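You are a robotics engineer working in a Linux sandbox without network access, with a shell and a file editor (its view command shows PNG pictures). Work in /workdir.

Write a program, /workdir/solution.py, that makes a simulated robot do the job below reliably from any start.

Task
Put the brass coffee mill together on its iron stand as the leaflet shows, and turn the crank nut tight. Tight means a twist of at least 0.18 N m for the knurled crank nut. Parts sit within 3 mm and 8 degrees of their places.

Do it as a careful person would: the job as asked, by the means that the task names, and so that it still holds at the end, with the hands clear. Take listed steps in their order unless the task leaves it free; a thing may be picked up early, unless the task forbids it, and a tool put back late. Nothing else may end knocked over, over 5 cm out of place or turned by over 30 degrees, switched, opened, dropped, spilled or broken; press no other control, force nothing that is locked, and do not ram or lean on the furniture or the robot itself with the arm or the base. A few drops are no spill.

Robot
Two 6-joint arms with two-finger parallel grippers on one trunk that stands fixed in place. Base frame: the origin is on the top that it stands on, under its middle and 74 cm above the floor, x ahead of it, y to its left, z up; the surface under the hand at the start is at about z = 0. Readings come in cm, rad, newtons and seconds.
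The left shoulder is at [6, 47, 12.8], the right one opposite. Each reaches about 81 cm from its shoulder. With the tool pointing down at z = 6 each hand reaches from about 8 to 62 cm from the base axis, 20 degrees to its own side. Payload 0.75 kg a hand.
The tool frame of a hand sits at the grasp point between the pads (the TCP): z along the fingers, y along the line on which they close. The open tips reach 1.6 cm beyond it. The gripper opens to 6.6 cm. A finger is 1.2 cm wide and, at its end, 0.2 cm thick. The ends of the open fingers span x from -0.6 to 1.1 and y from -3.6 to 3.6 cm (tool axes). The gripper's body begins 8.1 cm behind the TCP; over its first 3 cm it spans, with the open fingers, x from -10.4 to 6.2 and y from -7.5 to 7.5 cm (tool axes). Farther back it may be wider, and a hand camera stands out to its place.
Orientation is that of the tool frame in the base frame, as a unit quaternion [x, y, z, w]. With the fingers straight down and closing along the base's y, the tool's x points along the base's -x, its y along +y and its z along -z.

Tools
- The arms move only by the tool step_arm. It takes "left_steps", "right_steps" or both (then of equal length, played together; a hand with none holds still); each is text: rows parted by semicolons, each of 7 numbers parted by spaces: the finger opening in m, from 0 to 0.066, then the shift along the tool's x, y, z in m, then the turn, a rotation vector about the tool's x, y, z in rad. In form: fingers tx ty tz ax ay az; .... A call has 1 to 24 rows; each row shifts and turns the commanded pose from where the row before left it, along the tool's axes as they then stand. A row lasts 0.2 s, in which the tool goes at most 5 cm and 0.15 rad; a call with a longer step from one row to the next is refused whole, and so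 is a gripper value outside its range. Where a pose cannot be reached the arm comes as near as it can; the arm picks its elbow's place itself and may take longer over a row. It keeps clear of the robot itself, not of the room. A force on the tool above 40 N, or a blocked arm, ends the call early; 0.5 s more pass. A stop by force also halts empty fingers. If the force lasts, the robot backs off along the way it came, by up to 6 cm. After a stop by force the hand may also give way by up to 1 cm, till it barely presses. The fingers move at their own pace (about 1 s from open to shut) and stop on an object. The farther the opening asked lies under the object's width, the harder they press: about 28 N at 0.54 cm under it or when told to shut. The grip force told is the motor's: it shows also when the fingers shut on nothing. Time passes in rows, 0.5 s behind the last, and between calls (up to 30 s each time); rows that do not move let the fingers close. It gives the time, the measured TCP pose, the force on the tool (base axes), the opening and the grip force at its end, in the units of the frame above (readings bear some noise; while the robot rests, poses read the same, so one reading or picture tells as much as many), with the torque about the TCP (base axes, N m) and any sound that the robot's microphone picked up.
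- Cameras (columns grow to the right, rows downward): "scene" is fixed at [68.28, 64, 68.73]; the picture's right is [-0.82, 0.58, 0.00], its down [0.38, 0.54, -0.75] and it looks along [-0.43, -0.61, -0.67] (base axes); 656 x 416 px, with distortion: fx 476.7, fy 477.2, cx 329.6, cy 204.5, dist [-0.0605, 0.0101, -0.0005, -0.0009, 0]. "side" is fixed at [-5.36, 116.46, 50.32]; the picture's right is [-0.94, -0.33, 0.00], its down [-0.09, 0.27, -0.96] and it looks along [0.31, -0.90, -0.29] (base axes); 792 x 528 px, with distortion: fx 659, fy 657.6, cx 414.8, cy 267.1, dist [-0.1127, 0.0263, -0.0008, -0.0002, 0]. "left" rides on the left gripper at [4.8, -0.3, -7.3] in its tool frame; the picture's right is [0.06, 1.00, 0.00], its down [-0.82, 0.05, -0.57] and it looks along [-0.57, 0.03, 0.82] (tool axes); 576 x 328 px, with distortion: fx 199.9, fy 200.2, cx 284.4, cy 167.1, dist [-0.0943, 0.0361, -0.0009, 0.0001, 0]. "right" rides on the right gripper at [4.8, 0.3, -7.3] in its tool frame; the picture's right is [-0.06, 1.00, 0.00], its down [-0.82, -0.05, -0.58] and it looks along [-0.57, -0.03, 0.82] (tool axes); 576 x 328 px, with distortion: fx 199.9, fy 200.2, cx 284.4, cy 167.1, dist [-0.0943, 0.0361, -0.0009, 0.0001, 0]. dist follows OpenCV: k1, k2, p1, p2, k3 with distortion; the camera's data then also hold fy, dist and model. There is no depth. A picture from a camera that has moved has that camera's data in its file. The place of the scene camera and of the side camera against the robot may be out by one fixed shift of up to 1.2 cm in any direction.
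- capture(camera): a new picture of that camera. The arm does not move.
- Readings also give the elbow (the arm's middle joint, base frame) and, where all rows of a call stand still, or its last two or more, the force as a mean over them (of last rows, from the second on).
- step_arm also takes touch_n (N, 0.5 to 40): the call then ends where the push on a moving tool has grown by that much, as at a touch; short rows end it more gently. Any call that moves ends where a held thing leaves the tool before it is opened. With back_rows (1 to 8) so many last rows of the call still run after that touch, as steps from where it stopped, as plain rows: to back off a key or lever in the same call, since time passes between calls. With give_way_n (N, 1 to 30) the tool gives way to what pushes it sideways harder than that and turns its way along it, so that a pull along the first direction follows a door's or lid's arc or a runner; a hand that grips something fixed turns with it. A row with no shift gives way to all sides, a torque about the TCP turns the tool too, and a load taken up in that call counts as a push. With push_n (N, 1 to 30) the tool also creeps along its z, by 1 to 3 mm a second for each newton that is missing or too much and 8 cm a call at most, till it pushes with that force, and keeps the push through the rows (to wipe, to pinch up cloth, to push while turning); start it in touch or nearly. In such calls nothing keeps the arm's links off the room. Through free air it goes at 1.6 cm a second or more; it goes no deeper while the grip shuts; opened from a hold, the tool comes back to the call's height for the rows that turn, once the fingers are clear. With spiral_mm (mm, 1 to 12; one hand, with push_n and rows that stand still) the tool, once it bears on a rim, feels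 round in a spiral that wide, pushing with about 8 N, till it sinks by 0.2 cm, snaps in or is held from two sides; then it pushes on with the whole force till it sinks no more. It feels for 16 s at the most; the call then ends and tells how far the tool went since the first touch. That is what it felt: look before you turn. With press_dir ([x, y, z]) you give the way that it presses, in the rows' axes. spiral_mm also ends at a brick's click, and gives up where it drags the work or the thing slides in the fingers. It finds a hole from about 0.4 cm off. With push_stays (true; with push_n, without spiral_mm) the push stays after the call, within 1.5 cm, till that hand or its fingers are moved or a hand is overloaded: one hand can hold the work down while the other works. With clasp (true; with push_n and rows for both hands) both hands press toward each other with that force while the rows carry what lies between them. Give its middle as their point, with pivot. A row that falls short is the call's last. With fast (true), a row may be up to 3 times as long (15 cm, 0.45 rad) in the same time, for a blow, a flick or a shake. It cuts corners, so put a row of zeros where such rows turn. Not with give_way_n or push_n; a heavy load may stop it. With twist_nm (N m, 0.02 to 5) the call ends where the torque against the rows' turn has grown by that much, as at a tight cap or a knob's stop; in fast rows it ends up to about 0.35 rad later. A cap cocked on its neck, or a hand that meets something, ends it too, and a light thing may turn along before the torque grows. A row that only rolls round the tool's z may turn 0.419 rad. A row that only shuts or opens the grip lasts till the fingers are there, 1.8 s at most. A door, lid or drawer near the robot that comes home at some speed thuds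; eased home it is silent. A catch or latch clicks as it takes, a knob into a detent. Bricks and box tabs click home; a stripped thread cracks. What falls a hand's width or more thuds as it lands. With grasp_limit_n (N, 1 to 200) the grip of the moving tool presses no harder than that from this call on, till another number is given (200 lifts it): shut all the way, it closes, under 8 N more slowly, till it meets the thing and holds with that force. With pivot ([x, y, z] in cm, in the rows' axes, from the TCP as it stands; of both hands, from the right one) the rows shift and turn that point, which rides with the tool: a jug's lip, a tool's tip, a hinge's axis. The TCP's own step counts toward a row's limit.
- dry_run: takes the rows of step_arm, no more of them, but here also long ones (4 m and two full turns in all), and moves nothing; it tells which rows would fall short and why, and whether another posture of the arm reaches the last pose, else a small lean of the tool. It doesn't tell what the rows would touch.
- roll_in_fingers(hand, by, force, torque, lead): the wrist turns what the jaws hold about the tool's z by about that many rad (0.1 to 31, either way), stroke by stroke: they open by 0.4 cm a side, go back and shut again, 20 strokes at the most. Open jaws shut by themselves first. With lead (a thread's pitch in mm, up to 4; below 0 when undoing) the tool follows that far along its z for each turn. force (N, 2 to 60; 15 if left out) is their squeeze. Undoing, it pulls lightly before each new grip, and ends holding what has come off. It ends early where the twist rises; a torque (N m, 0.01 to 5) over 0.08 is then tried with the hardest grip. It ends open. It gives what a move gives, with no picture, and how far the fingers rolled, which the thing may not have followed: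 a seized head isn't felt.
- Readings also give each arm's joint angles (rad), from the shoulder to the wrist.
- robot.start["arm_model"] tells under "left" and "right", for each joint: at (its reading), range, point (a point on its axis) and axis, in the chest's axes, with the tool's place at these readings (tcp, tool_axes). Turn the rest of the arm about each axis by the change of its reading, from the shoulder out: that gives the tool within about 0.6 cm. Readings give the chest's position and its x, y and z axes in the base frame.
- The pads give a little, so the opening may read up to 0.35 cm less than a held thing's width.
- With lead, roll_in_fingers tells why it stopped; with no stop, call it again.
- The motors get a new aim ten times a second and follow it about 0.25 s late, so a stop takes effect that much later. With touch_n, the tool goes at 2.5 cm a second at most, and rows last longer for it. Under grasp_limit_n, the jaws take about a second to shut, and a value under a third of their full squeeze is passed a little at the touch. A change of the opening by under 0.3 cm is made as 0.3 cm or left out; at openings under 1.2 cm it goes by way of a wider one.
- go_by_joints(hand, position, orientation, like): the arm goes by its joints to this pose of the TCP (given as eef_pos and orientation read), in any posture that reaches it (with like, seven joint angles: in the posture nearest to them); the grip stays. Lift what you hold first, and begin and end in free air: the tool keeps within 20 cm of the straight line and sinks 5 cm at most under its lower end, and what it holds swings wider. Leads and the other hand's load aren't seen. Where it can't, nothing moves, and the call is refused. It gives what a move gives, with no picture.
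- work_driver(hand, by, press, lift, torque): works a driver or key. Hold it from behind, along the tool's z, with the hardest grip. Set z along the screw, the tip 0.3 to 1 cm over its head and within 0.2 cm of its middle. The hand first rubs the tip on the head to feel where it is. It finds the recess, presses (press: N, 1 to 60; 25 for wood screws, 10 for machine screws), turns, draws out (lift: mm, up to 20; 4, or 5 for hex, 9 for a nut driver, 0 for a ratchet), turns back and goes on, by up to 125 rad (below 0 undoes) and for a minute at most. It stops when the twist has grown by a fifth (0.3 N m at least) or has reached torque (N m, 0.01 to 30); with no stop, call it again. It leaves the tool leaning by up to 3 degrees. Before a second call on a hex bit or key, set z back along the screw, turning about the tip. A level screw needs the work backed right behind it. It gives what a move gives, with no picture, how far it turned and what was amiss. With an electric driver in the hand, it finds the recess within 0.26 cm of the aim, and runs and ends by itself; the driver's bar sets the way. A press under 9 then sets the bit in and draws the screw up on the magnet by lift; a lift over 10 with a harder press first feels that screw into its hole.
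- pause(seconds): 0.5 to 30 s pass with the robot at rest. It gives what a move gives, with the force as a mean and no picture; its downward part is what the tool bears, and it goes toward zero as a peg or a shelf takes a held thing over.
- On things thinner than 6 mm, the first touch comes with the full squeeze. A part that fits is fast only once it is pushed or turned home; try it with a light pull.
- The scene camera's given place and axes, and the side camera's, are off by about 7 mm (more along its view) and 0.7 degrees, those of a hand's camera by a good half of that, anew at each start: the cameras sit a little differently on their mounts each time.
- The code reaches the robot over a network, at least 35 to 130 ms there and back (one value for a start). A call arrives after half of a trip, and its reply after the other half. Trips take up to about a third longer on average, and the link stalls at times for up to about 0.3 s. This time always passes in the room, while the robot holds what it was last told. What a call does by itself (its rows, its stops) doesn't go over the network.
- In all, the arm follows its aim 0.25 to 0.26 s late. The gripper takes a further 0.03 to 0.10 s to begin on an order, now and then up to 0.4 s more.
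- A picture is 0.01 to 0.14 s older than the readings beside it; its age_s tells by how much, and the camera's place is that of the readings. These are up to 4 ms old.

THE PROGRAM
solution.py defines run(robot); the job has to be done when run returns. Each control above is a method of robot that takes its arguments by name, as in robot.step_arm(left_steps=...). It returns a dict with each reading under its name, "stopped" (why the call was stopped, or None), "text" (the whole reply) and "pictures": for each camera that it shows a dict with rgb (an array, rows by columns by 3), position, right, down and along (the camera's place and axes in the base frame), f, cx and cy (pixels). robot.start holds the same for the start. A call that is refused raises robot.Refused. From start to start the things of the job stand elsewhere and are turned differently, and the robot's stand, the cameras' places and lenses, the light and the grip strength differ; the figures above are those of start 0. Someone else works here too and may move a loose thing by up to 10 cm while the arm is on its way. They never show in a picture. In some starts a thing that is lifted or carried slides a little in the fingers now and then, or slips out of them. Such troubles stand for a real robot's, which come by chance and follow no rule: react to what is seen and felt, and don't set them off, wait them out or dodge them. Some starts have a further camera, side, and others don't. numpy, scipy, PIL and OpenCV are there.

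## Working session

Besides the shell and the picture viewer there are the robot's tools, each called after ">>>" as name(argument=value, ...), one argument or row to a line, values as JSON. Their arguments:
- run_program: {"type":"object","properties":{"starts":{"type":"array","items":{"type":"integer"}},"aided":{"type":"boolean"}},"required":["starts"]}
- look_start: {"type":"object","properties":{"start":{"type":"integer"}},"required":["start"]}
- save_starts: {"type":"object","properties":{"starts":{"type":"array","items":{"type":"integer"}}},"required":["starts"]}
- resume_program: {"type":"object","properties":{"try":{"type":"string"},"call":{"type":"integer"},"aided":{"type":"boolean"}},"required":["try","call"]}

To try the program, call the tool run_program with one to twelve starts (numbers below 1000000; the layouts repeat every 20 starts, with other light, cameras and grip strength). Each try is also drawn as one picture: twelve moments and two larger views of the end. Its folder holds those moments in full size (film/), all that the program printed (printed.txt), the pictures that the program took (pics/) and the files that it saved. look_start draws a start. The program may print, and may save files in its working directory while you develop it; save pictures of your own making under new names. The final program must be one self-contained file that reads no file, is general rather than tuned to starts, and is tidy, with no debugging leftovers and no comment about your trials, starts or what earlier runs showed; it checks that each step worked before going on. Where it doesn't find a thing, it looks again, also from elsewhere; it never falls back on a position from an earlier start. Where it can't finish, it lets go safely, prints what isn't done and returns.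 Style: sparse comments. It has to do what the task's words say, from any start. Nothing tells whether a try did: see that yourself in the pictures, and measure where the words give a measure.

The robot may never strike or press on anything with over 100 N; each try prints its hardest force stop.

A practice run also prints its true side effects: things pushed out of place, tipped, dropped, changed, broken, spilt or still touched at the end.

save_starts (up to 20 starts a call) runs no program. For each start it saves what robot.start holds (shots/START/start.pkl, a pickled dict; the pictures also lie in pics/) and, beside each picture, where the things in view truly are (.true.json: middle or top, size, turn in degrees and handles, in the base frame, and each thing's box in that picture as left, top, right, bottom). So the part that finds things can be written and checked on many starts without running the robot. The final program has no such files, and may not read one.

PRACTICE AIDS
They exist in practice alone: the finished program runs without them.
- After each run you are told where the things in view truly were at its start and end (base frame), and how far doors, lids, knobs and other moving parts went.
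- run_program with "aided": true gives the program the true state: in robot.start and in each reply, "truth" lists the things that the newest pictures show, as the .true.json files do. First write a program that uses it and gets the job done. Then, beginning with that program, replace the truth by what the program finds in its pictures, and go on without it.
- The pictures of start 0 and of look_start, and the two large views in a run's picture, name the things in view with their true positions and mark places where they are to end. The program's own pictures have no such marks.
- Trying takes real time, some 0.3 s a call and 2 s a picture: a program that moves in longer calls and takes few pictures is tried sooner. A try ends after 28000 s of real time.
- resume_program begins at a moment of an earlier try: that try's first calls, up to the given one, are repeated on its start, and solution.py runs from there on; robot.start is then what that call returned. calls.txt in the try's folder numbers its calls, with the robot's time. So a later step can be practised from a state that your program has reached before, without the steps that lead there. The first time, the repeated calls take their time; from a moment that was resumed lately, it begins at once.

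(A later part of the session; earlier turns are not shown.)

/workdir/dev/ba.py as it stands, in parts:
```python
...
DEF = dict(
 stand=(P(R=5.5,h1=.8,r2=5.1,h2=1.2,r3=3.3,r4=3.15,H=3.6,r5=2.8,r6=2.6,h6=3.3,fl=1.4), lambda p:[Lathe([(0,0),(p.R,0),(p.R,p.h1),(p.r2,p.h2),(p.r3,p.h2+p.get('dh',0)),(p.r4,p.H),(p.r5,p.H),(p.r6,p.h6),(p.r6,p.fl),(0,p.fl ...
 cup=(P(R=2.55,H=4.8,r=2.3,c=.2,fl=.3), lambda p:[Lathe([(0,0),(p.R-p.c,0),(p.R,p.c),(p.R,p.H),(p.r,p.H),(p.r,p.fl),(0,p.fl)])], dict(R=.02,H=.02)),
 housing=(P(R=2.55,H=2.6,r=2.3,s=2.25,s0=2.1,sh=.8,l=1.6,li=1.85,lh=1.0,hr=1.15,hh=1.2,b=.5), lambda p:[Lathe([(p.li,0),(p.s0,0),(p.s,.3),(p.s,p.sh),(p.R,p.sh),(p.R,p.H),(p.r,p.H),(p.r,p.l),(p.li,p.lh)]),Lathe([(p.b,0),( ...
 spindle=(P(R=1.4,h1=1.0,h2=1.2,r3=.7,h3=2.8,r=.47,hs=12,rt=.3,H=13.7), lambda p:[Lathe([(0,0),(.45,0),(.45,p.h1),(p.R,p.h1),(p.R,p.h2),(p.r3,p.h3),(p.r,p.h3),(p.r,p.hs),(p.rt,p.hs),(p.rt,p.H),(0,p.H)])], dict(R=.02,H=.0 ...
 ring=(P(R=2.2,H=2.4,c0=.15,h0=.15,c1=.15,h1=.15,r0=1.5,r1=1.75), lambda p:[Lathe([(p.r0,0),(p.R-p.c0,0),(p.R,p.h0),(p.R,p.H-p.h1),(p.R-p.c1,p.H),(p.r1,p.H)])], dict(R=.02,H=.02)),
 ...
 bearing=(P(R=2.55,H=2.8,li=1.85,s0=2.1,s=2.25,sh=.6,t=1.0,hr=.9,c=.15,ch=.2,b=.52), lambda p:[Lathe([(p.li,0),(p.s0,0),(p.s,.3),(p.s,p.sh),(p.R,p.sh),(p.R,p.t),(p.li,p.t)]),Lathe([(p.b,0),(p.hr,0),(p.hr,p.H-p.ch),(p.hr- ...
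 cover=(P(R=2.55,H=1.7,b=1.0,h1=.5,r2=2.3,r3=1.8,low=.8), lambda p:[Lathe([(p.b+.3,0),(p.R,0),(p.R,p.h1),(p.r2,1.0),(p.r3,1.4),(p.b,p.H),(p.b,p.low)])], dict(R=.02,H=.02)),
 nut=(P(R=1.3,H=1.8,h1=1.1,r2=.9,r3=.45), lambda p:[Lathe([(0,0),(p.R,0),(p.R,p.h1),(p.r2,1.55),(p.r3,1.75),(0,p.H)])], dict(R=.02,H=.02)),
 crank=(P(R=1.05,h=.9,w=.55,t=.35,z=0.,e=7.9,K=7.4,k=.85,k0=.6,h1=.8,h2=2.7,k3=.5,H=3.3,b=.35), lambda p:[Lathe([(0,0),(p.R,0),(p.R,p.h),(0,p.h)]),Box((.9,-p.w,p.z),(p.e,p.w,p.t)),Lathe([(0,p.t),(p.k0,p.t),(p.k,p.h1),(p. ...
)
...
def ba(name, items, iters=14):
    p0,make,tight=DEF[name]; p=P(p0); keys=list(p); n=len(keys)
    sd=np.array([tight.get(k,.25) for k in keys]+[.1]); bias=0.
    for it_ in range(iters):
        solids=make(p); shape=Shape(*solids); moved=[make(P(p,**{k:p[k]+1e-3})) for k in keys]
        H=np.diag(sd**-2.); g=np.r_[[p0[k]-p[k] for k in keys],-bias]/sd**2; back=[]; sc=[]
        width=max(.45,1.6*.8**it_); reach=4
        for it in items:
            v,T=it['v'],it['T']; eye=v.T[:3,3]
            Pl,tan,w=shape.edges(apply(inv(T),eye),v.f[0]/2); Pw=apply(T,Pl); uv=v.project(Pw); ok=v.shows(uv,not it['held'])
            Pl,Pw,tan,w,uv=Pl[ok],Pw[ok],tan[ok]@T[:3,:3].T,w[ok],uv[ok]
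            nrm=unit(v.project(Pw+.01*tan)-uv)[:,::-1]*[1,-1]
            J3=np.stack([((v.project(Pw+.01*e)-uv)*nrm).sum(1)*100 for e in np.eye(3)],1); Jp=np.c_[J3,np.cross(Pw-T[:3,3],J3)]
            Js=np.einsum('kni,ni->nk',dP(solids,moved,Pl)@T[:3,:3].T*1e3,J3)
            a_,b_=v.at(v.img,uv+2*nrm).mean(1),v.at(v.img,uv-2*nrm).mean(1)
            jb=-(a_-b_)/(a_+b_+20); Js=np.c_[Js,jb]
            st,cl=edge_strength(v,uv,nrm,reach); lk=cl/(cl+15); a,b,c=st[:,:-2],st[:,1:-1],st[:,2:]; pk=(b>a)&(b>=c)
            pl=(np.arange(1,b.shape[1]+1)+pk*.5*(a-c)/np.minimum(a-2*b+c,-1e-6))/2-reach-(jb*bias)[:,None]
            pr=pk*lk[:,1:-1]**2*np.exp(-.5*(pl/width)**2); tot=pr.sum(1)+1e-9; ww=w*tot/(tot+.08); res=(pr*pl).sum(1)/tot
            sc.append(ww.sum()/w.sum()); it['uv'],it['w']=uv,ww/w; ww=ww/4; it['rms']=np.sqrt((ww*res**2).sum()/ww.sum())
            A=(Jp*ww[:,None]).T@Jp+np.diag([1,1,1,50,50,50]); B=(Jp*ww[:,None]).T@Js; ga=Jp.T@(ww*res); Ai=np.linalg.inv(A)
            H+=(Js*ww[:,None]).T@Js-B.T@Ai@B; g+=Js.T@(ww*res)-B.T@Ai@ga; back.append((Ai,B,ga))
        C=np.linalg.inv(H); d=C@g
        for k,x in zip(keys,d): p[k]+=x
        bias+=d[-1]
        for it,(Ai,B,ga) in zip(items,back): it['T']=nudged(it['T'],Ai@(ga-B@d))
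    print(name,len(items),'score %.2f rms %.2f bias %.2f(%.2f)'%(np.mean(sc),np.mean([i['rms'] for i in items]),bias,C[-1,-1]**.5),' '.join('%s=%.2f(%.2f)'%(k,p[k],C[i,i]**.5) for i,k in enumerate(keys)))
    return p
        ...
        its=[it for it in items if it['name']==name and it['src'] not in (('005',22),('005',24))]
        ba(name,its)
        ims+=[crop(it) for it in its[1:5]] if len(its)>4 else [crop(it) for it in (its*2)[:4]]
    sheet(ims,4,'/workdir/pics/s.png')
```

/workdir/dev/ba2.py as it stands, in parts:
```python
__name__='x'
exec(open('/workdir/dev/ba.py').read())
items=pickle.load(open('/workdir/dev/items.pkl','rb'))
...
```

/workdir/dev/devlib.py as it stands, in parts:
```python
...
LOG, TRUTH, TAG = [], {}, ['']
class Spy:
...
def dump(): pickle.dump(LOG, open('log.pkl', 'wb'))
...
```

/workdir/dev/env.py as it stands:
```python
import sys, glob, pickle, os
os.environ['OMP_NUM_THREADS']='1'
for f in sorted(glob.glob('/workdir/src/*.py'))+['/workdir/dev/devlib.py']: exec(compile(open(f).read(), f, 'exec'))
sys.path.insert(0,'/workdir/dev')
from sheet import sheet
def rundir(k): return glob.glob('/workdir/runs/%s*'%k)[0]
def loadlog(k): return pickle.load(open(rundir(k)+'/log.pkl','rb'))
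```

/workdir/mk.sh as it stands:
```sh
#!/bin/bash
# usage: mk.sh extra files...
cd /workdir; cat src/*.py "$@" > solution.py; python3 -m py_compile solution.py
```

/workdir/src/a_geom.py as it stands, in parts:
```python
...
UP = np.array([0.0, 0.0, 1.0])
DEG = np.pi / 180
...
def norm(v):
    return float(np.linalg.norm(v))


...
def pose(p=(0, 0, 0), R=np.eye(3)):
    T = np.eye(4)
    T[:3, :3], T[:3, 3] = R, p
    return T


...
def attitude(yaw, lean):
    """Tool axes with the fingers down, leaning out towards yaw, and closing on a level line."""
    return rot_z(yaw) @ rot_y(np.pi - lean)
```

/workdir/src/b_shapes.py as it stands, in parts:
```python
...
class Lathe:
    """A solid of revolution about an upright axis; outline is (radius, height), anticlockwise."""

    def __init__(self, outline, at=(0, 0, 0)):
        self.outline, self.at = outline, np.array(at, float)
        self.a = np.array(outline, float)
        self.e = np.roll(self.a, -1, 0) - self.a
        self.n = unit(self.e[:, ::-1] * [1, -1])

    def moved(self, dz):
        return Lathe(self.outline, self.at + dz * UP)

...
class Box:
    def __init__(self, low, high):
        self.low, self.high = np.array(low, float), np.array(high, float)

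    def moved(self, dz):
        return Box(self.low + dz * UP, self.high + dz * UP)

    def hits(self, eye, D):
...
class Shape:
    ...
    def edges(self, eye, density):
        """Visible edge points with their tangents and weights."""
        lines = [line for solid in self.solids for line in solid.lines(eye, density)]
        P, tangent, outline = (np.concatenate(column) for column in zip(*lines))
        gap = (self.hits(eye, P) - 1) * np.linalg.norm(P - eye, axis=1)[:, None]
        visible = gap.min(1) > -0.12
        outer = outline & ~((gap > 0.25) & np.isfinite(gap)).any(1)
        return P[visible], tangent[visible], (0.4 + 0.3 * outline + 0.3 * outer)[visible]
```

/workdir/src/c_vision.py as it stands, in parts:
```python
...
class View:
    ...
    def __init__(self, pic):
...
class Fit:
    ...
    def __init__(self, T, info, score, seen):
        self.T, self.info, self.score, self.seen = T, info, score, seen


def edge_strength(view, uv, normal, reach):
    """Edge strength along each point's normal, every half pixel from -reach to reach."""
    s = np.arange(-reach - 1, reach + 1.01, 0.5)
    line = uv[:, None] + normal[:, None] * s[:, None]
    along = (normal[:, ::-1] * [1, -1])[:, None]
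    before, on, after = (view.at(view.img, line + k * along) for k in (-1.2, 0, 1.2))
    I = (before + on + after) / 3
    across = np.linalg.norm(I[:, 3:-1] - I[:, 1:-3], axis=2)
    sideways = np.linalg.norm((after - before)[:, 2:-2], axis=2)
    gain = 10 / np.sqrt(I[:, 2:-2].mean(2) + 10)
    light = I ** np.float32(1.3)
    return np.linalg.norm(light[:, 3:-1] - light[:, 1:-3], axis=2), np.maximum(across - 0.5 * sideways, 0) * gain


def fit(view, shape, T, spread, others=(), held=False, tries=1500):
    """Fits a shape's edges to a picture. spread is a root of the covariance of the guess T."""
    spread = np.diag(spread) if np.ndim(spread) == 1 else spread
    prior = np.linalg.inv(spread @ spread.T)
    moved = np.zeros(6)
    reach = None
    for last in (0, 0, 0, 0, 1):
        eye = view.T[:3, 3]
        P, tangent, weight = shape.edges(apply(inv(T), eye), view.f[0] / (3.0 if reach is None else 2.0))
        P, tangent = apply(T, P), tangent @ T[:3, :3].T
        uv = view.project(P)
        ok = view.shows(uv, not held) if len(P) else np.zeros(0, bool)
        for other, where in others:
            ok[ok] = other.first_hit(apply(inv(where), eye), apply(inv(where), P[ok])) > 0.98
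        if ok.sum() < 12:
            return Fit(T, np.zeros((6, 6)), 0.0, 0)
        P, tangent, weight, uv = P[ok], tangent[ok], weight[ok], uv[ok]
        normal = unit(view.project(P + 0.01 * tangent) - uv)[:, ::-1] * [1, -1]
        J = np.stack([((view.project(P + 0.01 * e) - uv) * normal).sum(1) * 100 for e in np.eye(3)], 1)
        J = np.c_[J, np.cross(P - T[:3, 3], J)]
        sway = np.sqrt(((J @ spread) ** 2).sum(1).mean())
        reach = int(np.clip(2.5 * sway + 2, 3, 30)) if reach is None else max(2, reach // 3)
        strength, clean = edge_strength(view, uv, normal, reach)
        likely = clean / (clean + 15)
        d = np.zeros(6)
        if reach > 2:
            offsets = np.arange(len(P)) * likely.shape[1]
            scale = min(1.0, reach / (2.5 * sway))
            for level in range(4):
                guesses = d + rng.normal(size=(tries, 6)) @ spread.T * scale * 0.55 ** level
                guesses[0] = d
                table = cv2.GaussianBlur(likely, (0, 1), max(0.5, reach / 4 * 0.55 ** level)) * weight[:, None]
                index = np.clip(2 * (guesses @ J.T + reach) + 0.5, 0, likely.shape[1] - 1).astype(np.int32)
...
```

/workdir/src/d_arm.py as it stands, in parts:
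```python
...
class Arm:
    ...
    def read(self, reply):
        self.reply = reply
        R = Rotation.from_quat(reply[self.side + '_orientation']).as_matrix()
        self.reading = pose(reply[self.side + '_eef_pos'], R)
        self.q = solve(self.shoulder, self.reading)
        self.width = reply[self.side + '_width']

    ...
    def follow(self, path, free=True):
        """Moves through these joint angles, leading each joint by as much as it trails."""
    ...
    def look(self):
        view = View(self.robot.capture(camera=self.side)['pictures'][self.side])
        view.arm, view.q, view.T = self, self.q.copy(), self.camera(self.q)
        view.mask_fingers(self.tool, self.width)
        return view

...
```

View /workdir/pics/s.png

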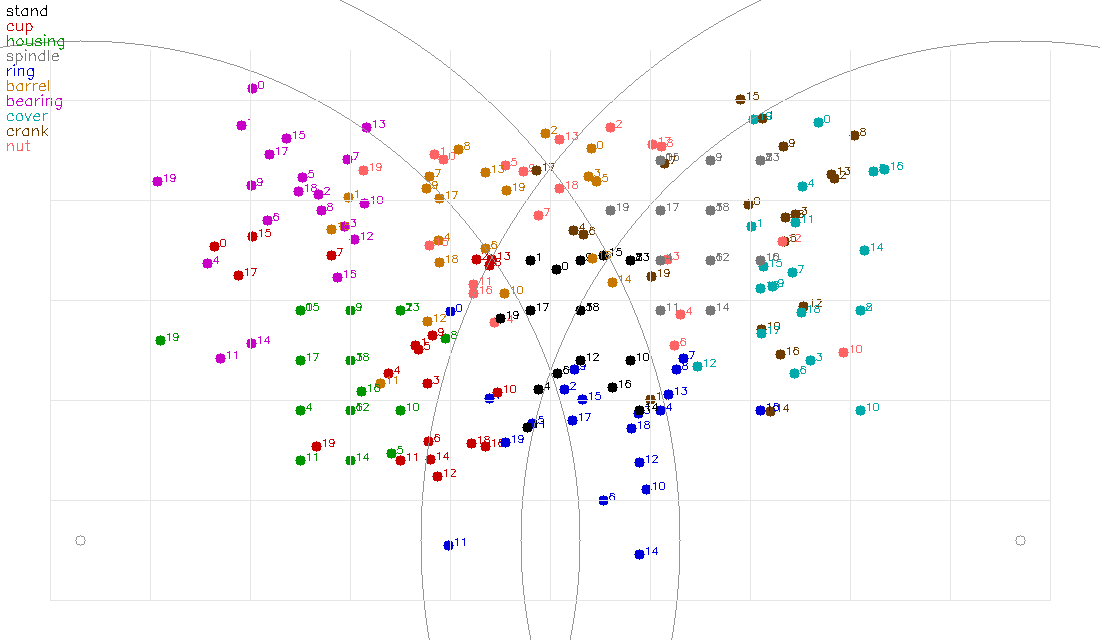

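```bash
cd /workdir && python3 - <<'E'
s=open('src/b_shapes.py').read()
s=s.replace("""    def __init__(self, outline, at=(0, 0, 0)):
        self.outline, self.at = outline, np.array(at, float)""","""    def __init__(self, outline, at=(0, 0, 0), brass=True):
        self.outline, self.at, self.brass = outline, np.array(at, float), brass""")
s=s.replace("return Lathe(self.outline, self.at + dz * UP)","return Lathe(self.outline, self.at + dz * UP, self.brass)")
s=s.replace("""    def __init__(self, low, high):
        self.low, self.high = np.array(low, float), np.array(high, float)

    def moved(self, dz):
        return Box(self.low + dz * UP, self.high + dz * UP)
""","""    def __init__(self, low, high, brass=True):
        self.low, self.high, self.brass = np.array(low, float), np.array(high, float), brass

    def moved(self, dz):
        return Box(self.low + dz * UP, self.high + dz * UP, self.brass)
""")
s=s.replace('''        """Visible edge points with their tangents and weights."""
        lines = [line for solid in self.solids for line in solid.lines(eye, density)]
        P, tangent, outline = (np.concatenate(column) for column in zip(*lines))
''','''        """Visible edge points, their tangents and weights, and which of them bound brass."""
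        lines = [(*line, np.full(len(line[0]), solid.brass)) for solid in self.solids
                 for line in solid.lines(eye, density)]
        P, tangent, outline, brass = (np.concatenate(column) for column in zip(*lines))
''')
s=s.replace("(0.4 + 0.3 * outline + 0.3 * outer)[visible]","(0.4 + 0.3 * outline + 0.3 * outer)[visible], (brass & outer)[visible]")
open('src/b_shapes.py','w').write(s)
s=open('src/c_vision.py').read()
s=s.replace('''def edge_strength(view, uv, normal, reach):
    """Edge strength along each point's normal, every half pixel from -reach to reach."""''','''def tint(rgb):
    return (rgb[..., 0] - rgb[..., 2]) / (rgb[..., 0] + rgb[..., 2] + 20)


def edge_strength(view, uv, normal, brass, reach):
    """Strength and likelihood of an edge along each normal, every half pixel from -reach to reach."""''')
s=s.replace('''    light = I ** np.float32(1.3)
    return np.linalg.norm(light[:, 3:-1] - light[:, 1:-3], axis=2), np.maximum(across - 0.5 * sideways, 0) * gain
''','''    clean, light, colour = np.maximum(across - 0.5 * sideways, 0) * gain, I ** np.float32(1.3), tint(I)
    shadow = brass[:, None] * np.maximum(1 - np.abs(colour[:, 4:] - colour[:, :-4]) / 0.16, 0)
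    return np.linalg.norm(light[:, 3:-1] - light[:, 1:-3], axis=2), clean / (clean + 15) * (1 - 0.65 * shadow)
''')
s=s.replace("P, tangent, weight = shape.edges(","P, tangent, weight, brass = shape.edges(")
s=s.replace("""        strength, clean = edge_strength(view, uv, normal, reach)
        likely = clean / (clean + 15)
""","""        strength, likely = edge_strength(view, uv, normal, brass[ok], reach)
""")
open('src/c_vision.py','w').write(s)
s=open('dev/ba.py').read()
s=s.replace("Pl,tan,w=shape.edges","Pl,tan,w,br=shape.edges").replace("st,cl=edge_strength(v,uv,nrm,reach); lk=cl/(cl+15);","st,lk=edge_strength(v,uv,nrm,br[ok]&(name not in ('stand','ring','spindle')),reach);")
s=s.replace("h1=.5,r2=2.3,r3=1.8,low=.8), lambda p:[Lathe([(p.b+.3,0),(p.R,0),(p.R,p.h1),(p.r2,1.0),(p.r3,1.4),(p.b,p.H),(p.b,p.low)])]","h1=.8,r2=2.3,r3=1.8,r4=1.15,b0=1.1), lambda p:[Lathe([(p.b0,0),(p.R,0),(p.R,p.h1),(p.r2,1.15),(p.r3,1.45),(p.r4,p.H),(p.b,p.H)])]")
s=s.replace("        ba(name,its)\n","""        sh=Shape(*DEF[name][1](DEF[name][0]))
        for it in its:
            if name in ('cover','nut'): it['T']=max((fit(it['v'],sh,it['T'],[.15,.15,.2,.04,.04,1e-3]) for _ in range(10)),key=lambda f:f.score).T
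        ba(name,its)
""")
open('dev/ba.py','w').write(s)
E
python3 dev/ba.py cover nut cup housing
```

```text
cover 7 score 0.82 rms 0.21 bias 0.00(0.10) R=2.55(0.02) H=1.69(0.02) b=0.94(0.02) h1=0.79(0.07) r2=2.39(0.03) r3=1.98(0.07) r4=1.15(0.25) b0=1.00(0.03)
nut 3 score 0.75 rms 0.26 bias 0.00(0.10) R=1.30(0.02) H=1.80(0.02) h1=1.20(0.08) r2=0.86(0.13) r3=0.45(0.25)
cup 13 score 0.65 rms 0.26 bias 0.05(0.09) R=2.55(0.02) H=4.80(0.02) r=2.35(0.02) c=0.11(0.05) fl=0.36(0.06)
housing 14 score 0.68 rms 0.27 bias 0.02(0.08) R=2.54(0.02) H=2.61(0.02) r=2.30(0.02) s=2.25(0.03) s0=2.07(0.03) sh=0.81(0.02) l=1.60(0.25) li=1.95(0.02) lh=1.02(0.25) hr=1.20(0.01) hh=1.23(0.02) b=0.64(0.01)
```

View /workdir/pics/s.png

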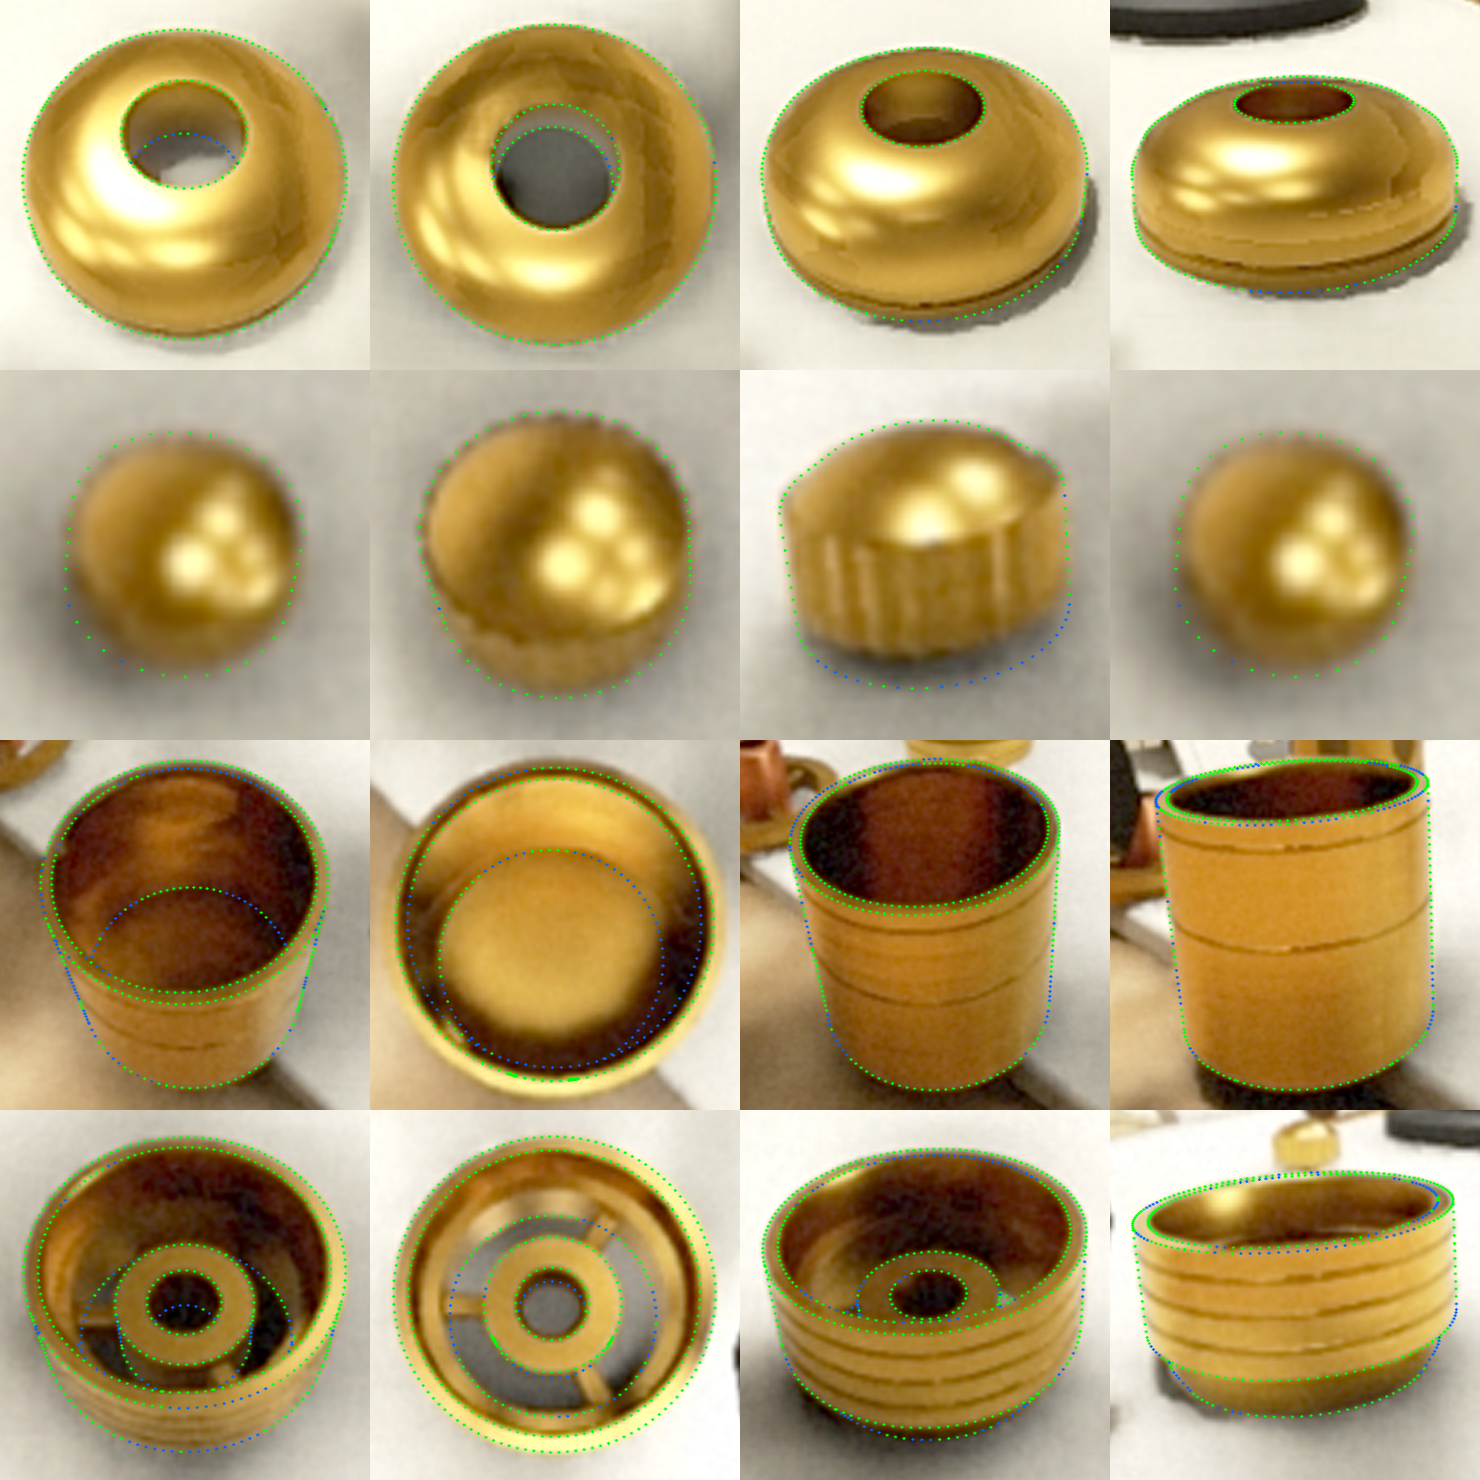

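```bash
cd /workdir && python3 - <<'E'
s=open('dev/ba.py').read()
s=s.replace("K=7.4,k=.85","K=7.28,k=.95").replace("dict(R=.02,H=.02,K=.03)","dict(R=.015,H=.02,K=.03)")
s=s.replace("h1=1.1,r2=.9,r3=.45), lambda p:[Lathe([(0,0),(p.R,0),(p.R,p.h1)","h0=.3,h1=1.25,r2=.9,r3=.45), lambda p:[Lathe([(0,0),(.9,0),(.9,p.h0),(p.R,p.h0),(p.R,p.h1)")
open('dev/ba.py','w').write(s)
E
python3 dev/ba.py nut crank
cat > src/b_sizes.py <<'E'
# Each part's origin is the middle of its foot; the crank's is that of its hub, with its bar along x.
SHAPES = {
    'stand': Shape(Lathe([(0, 0), (5.5, 0), (5.5, 1.1), (5.2, 1.4), (3.5, 1.4), (3.2, 3.6), (2.8, 3.6), (2.65, 3.3),
                          (2.65, 1.4), (0, 1.4)], brass=False)),
    'cup': Shape(Lathe([(0, 0), (2.45, 0), (2.55, 0.1), (2.55, 4.8), (2.34, 4.8), (2.34, 0.3), (0, 0.3)])),
    'housing': Shape(Lathe([(1.95, 0), (2.08, 0), (2.25, 0.3), (2.25, 0.8), (2.55, 0.8), (2.55, 2.6), (2.3, 2.6),
                            (2.3, 1.6), (1.95, 1)]),
                     Lathe([(0.55, 0), (1.2, 0), (1.2, 1.2), (0.65, 1.2), (0.55, 0.95)])),
    'spindle': Shape(Lathe([(0, 0), (0.45, 0), (0.45, 1), (1.4, 1), (1.4, 1.2), (0.7, 3.07), (0.5, 3.07), (0.5, 12),
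                            (0.39, 12), (0.39, 12.85), (0.29, 12.85), (0.29, 13.7), (0, 13.7)], brass=False)),
    'ring': Shape(Lathe([(1.5, 0), (2.12, 0), (2.2, 0.1), (2.2, 2.23), (2.1, 2.4), (1.7, 2.4)], brass=False)),
    'barrel': Shape(Lathe([(2.31, 0), (2.55, 0), (2.55, 7), (2.31, 7)])),
    'bearing': Shape(Lathe([(1.9, 0), (2.1, 0), (2.25, 0.3), (2.25, 0.6), (2.55, 0.6), (2.55, 1), (1.9, 1)]),
                     Lathe([(0.53, 0), (0.9, 0), (0.9, 2.6), (0.78, 2.8), (0.53, 2.8)])),
    'cover': Shape(Lathe([(1, 0), (2.55, 0), (2.55, 0.8), (2.39, 1.15), (1.98, 1.45), (1.15, 1.7), (0.95, 1.7)])),
    'crank': Shape(Lathe([(0, 0), (1.06, 0), (1.06, 0.95), (0, 0.95)]), Box((0.9, -0.57, 0), (7.75, 0.57, 0.32)),
                   Box((-0.36, -0.36, 0.94), (0.36, 0.36, 0.96), brass=False),
                   Lathe([(0, 0.32), (0.64, 0.32), (0.98, 0.9), (0.98, 2.65), (0.6, 3.3), (0, 3.3)], (7.27, 0, 0))),
    'nut': Shape(Lathe([(0, 0), (0.9, 0), (0.9, 0.3), (1.3, 0.3), (1.3, 1.25), (0.9, 1.55), (0.45, 1.75), (0, 1.8)])),
}

# A finger's outline as its camera sees it, in the tool frame with the jaws shut, and the rest of what it hides.
FINGER = np.array([(1.88, 2.57, -3.76), (0.86, 0.04, 1.63), (-0.11, -0.01, 1.5), (-2.6, 0.7, -5.07)])
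FINGER_SHADE = np.array([(2.6, 4.5, -4.6), (-3.2, 1.0, -6.5), (-1.0, 6.0, -6.5)])


E
cat > dev/exp3.py <<'E'

def az(a, p): return np.arctan2(p[1] - a.shoulder[1], p[0] - a.shoulder[0])
def spot(a, x, y, z, lean):
    p = np.array([x, y * np.sign(a.shoulder[1]), z]); return pose(p, attitude(az(a, p), lean * DEG))
def run(robot):
    robot = Spy(robot)
    arms = [Arm(robot, 'left'), Arm(robot, 'right')]
    pickle.dump({k: v for k, v in robot.start.items()}, open('start.pkl', 'wb'))
    for a in arms: a.follow(a.line(spot(a, 20, 36, 24, -10), 3))
    for a in arms:
        for k, s in enumerate([(20, 36, 22, -10), (34, 28, 22, -10), (28, 12, 22, 0), (14, 20, 22, -5), (24, 22, 21, 22)]):
            a.follow(a.line(spot(a, *s), 3)); TAG[0] = 'survey %d' % k; a.look()
        a.follow(a.line(spot(a, 20, 38, 26, 0), 3))
    dump()
E
./mk.sh dev/devlib.py dev/exp3.py
```

```text
nut 3 score 0.80 rms 0.24 bias 0.00(0.10) R=1.30(0.02) H=1.80(0.02) h0=0.22(0.07) h1=1.25(0.08) r2=0.91(0.13) r3=0.42(0.17)
crank 5 score 0.80 rms 0.26 bias -0.03(0.10) R=1.08(0.01) h=0.97(0.03) w=0.58(0.01) t=0.33(0.03) z=0.02(0.04) e=8.00(0.10) K=7.27(0.03) k=0.99(0.02) k0=0.64(0.07) h1=0.91(0.09) h2=2.64(0.08) k3=0.61(0.03) H=3.30(0.02) b=0.37(0.01)
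```

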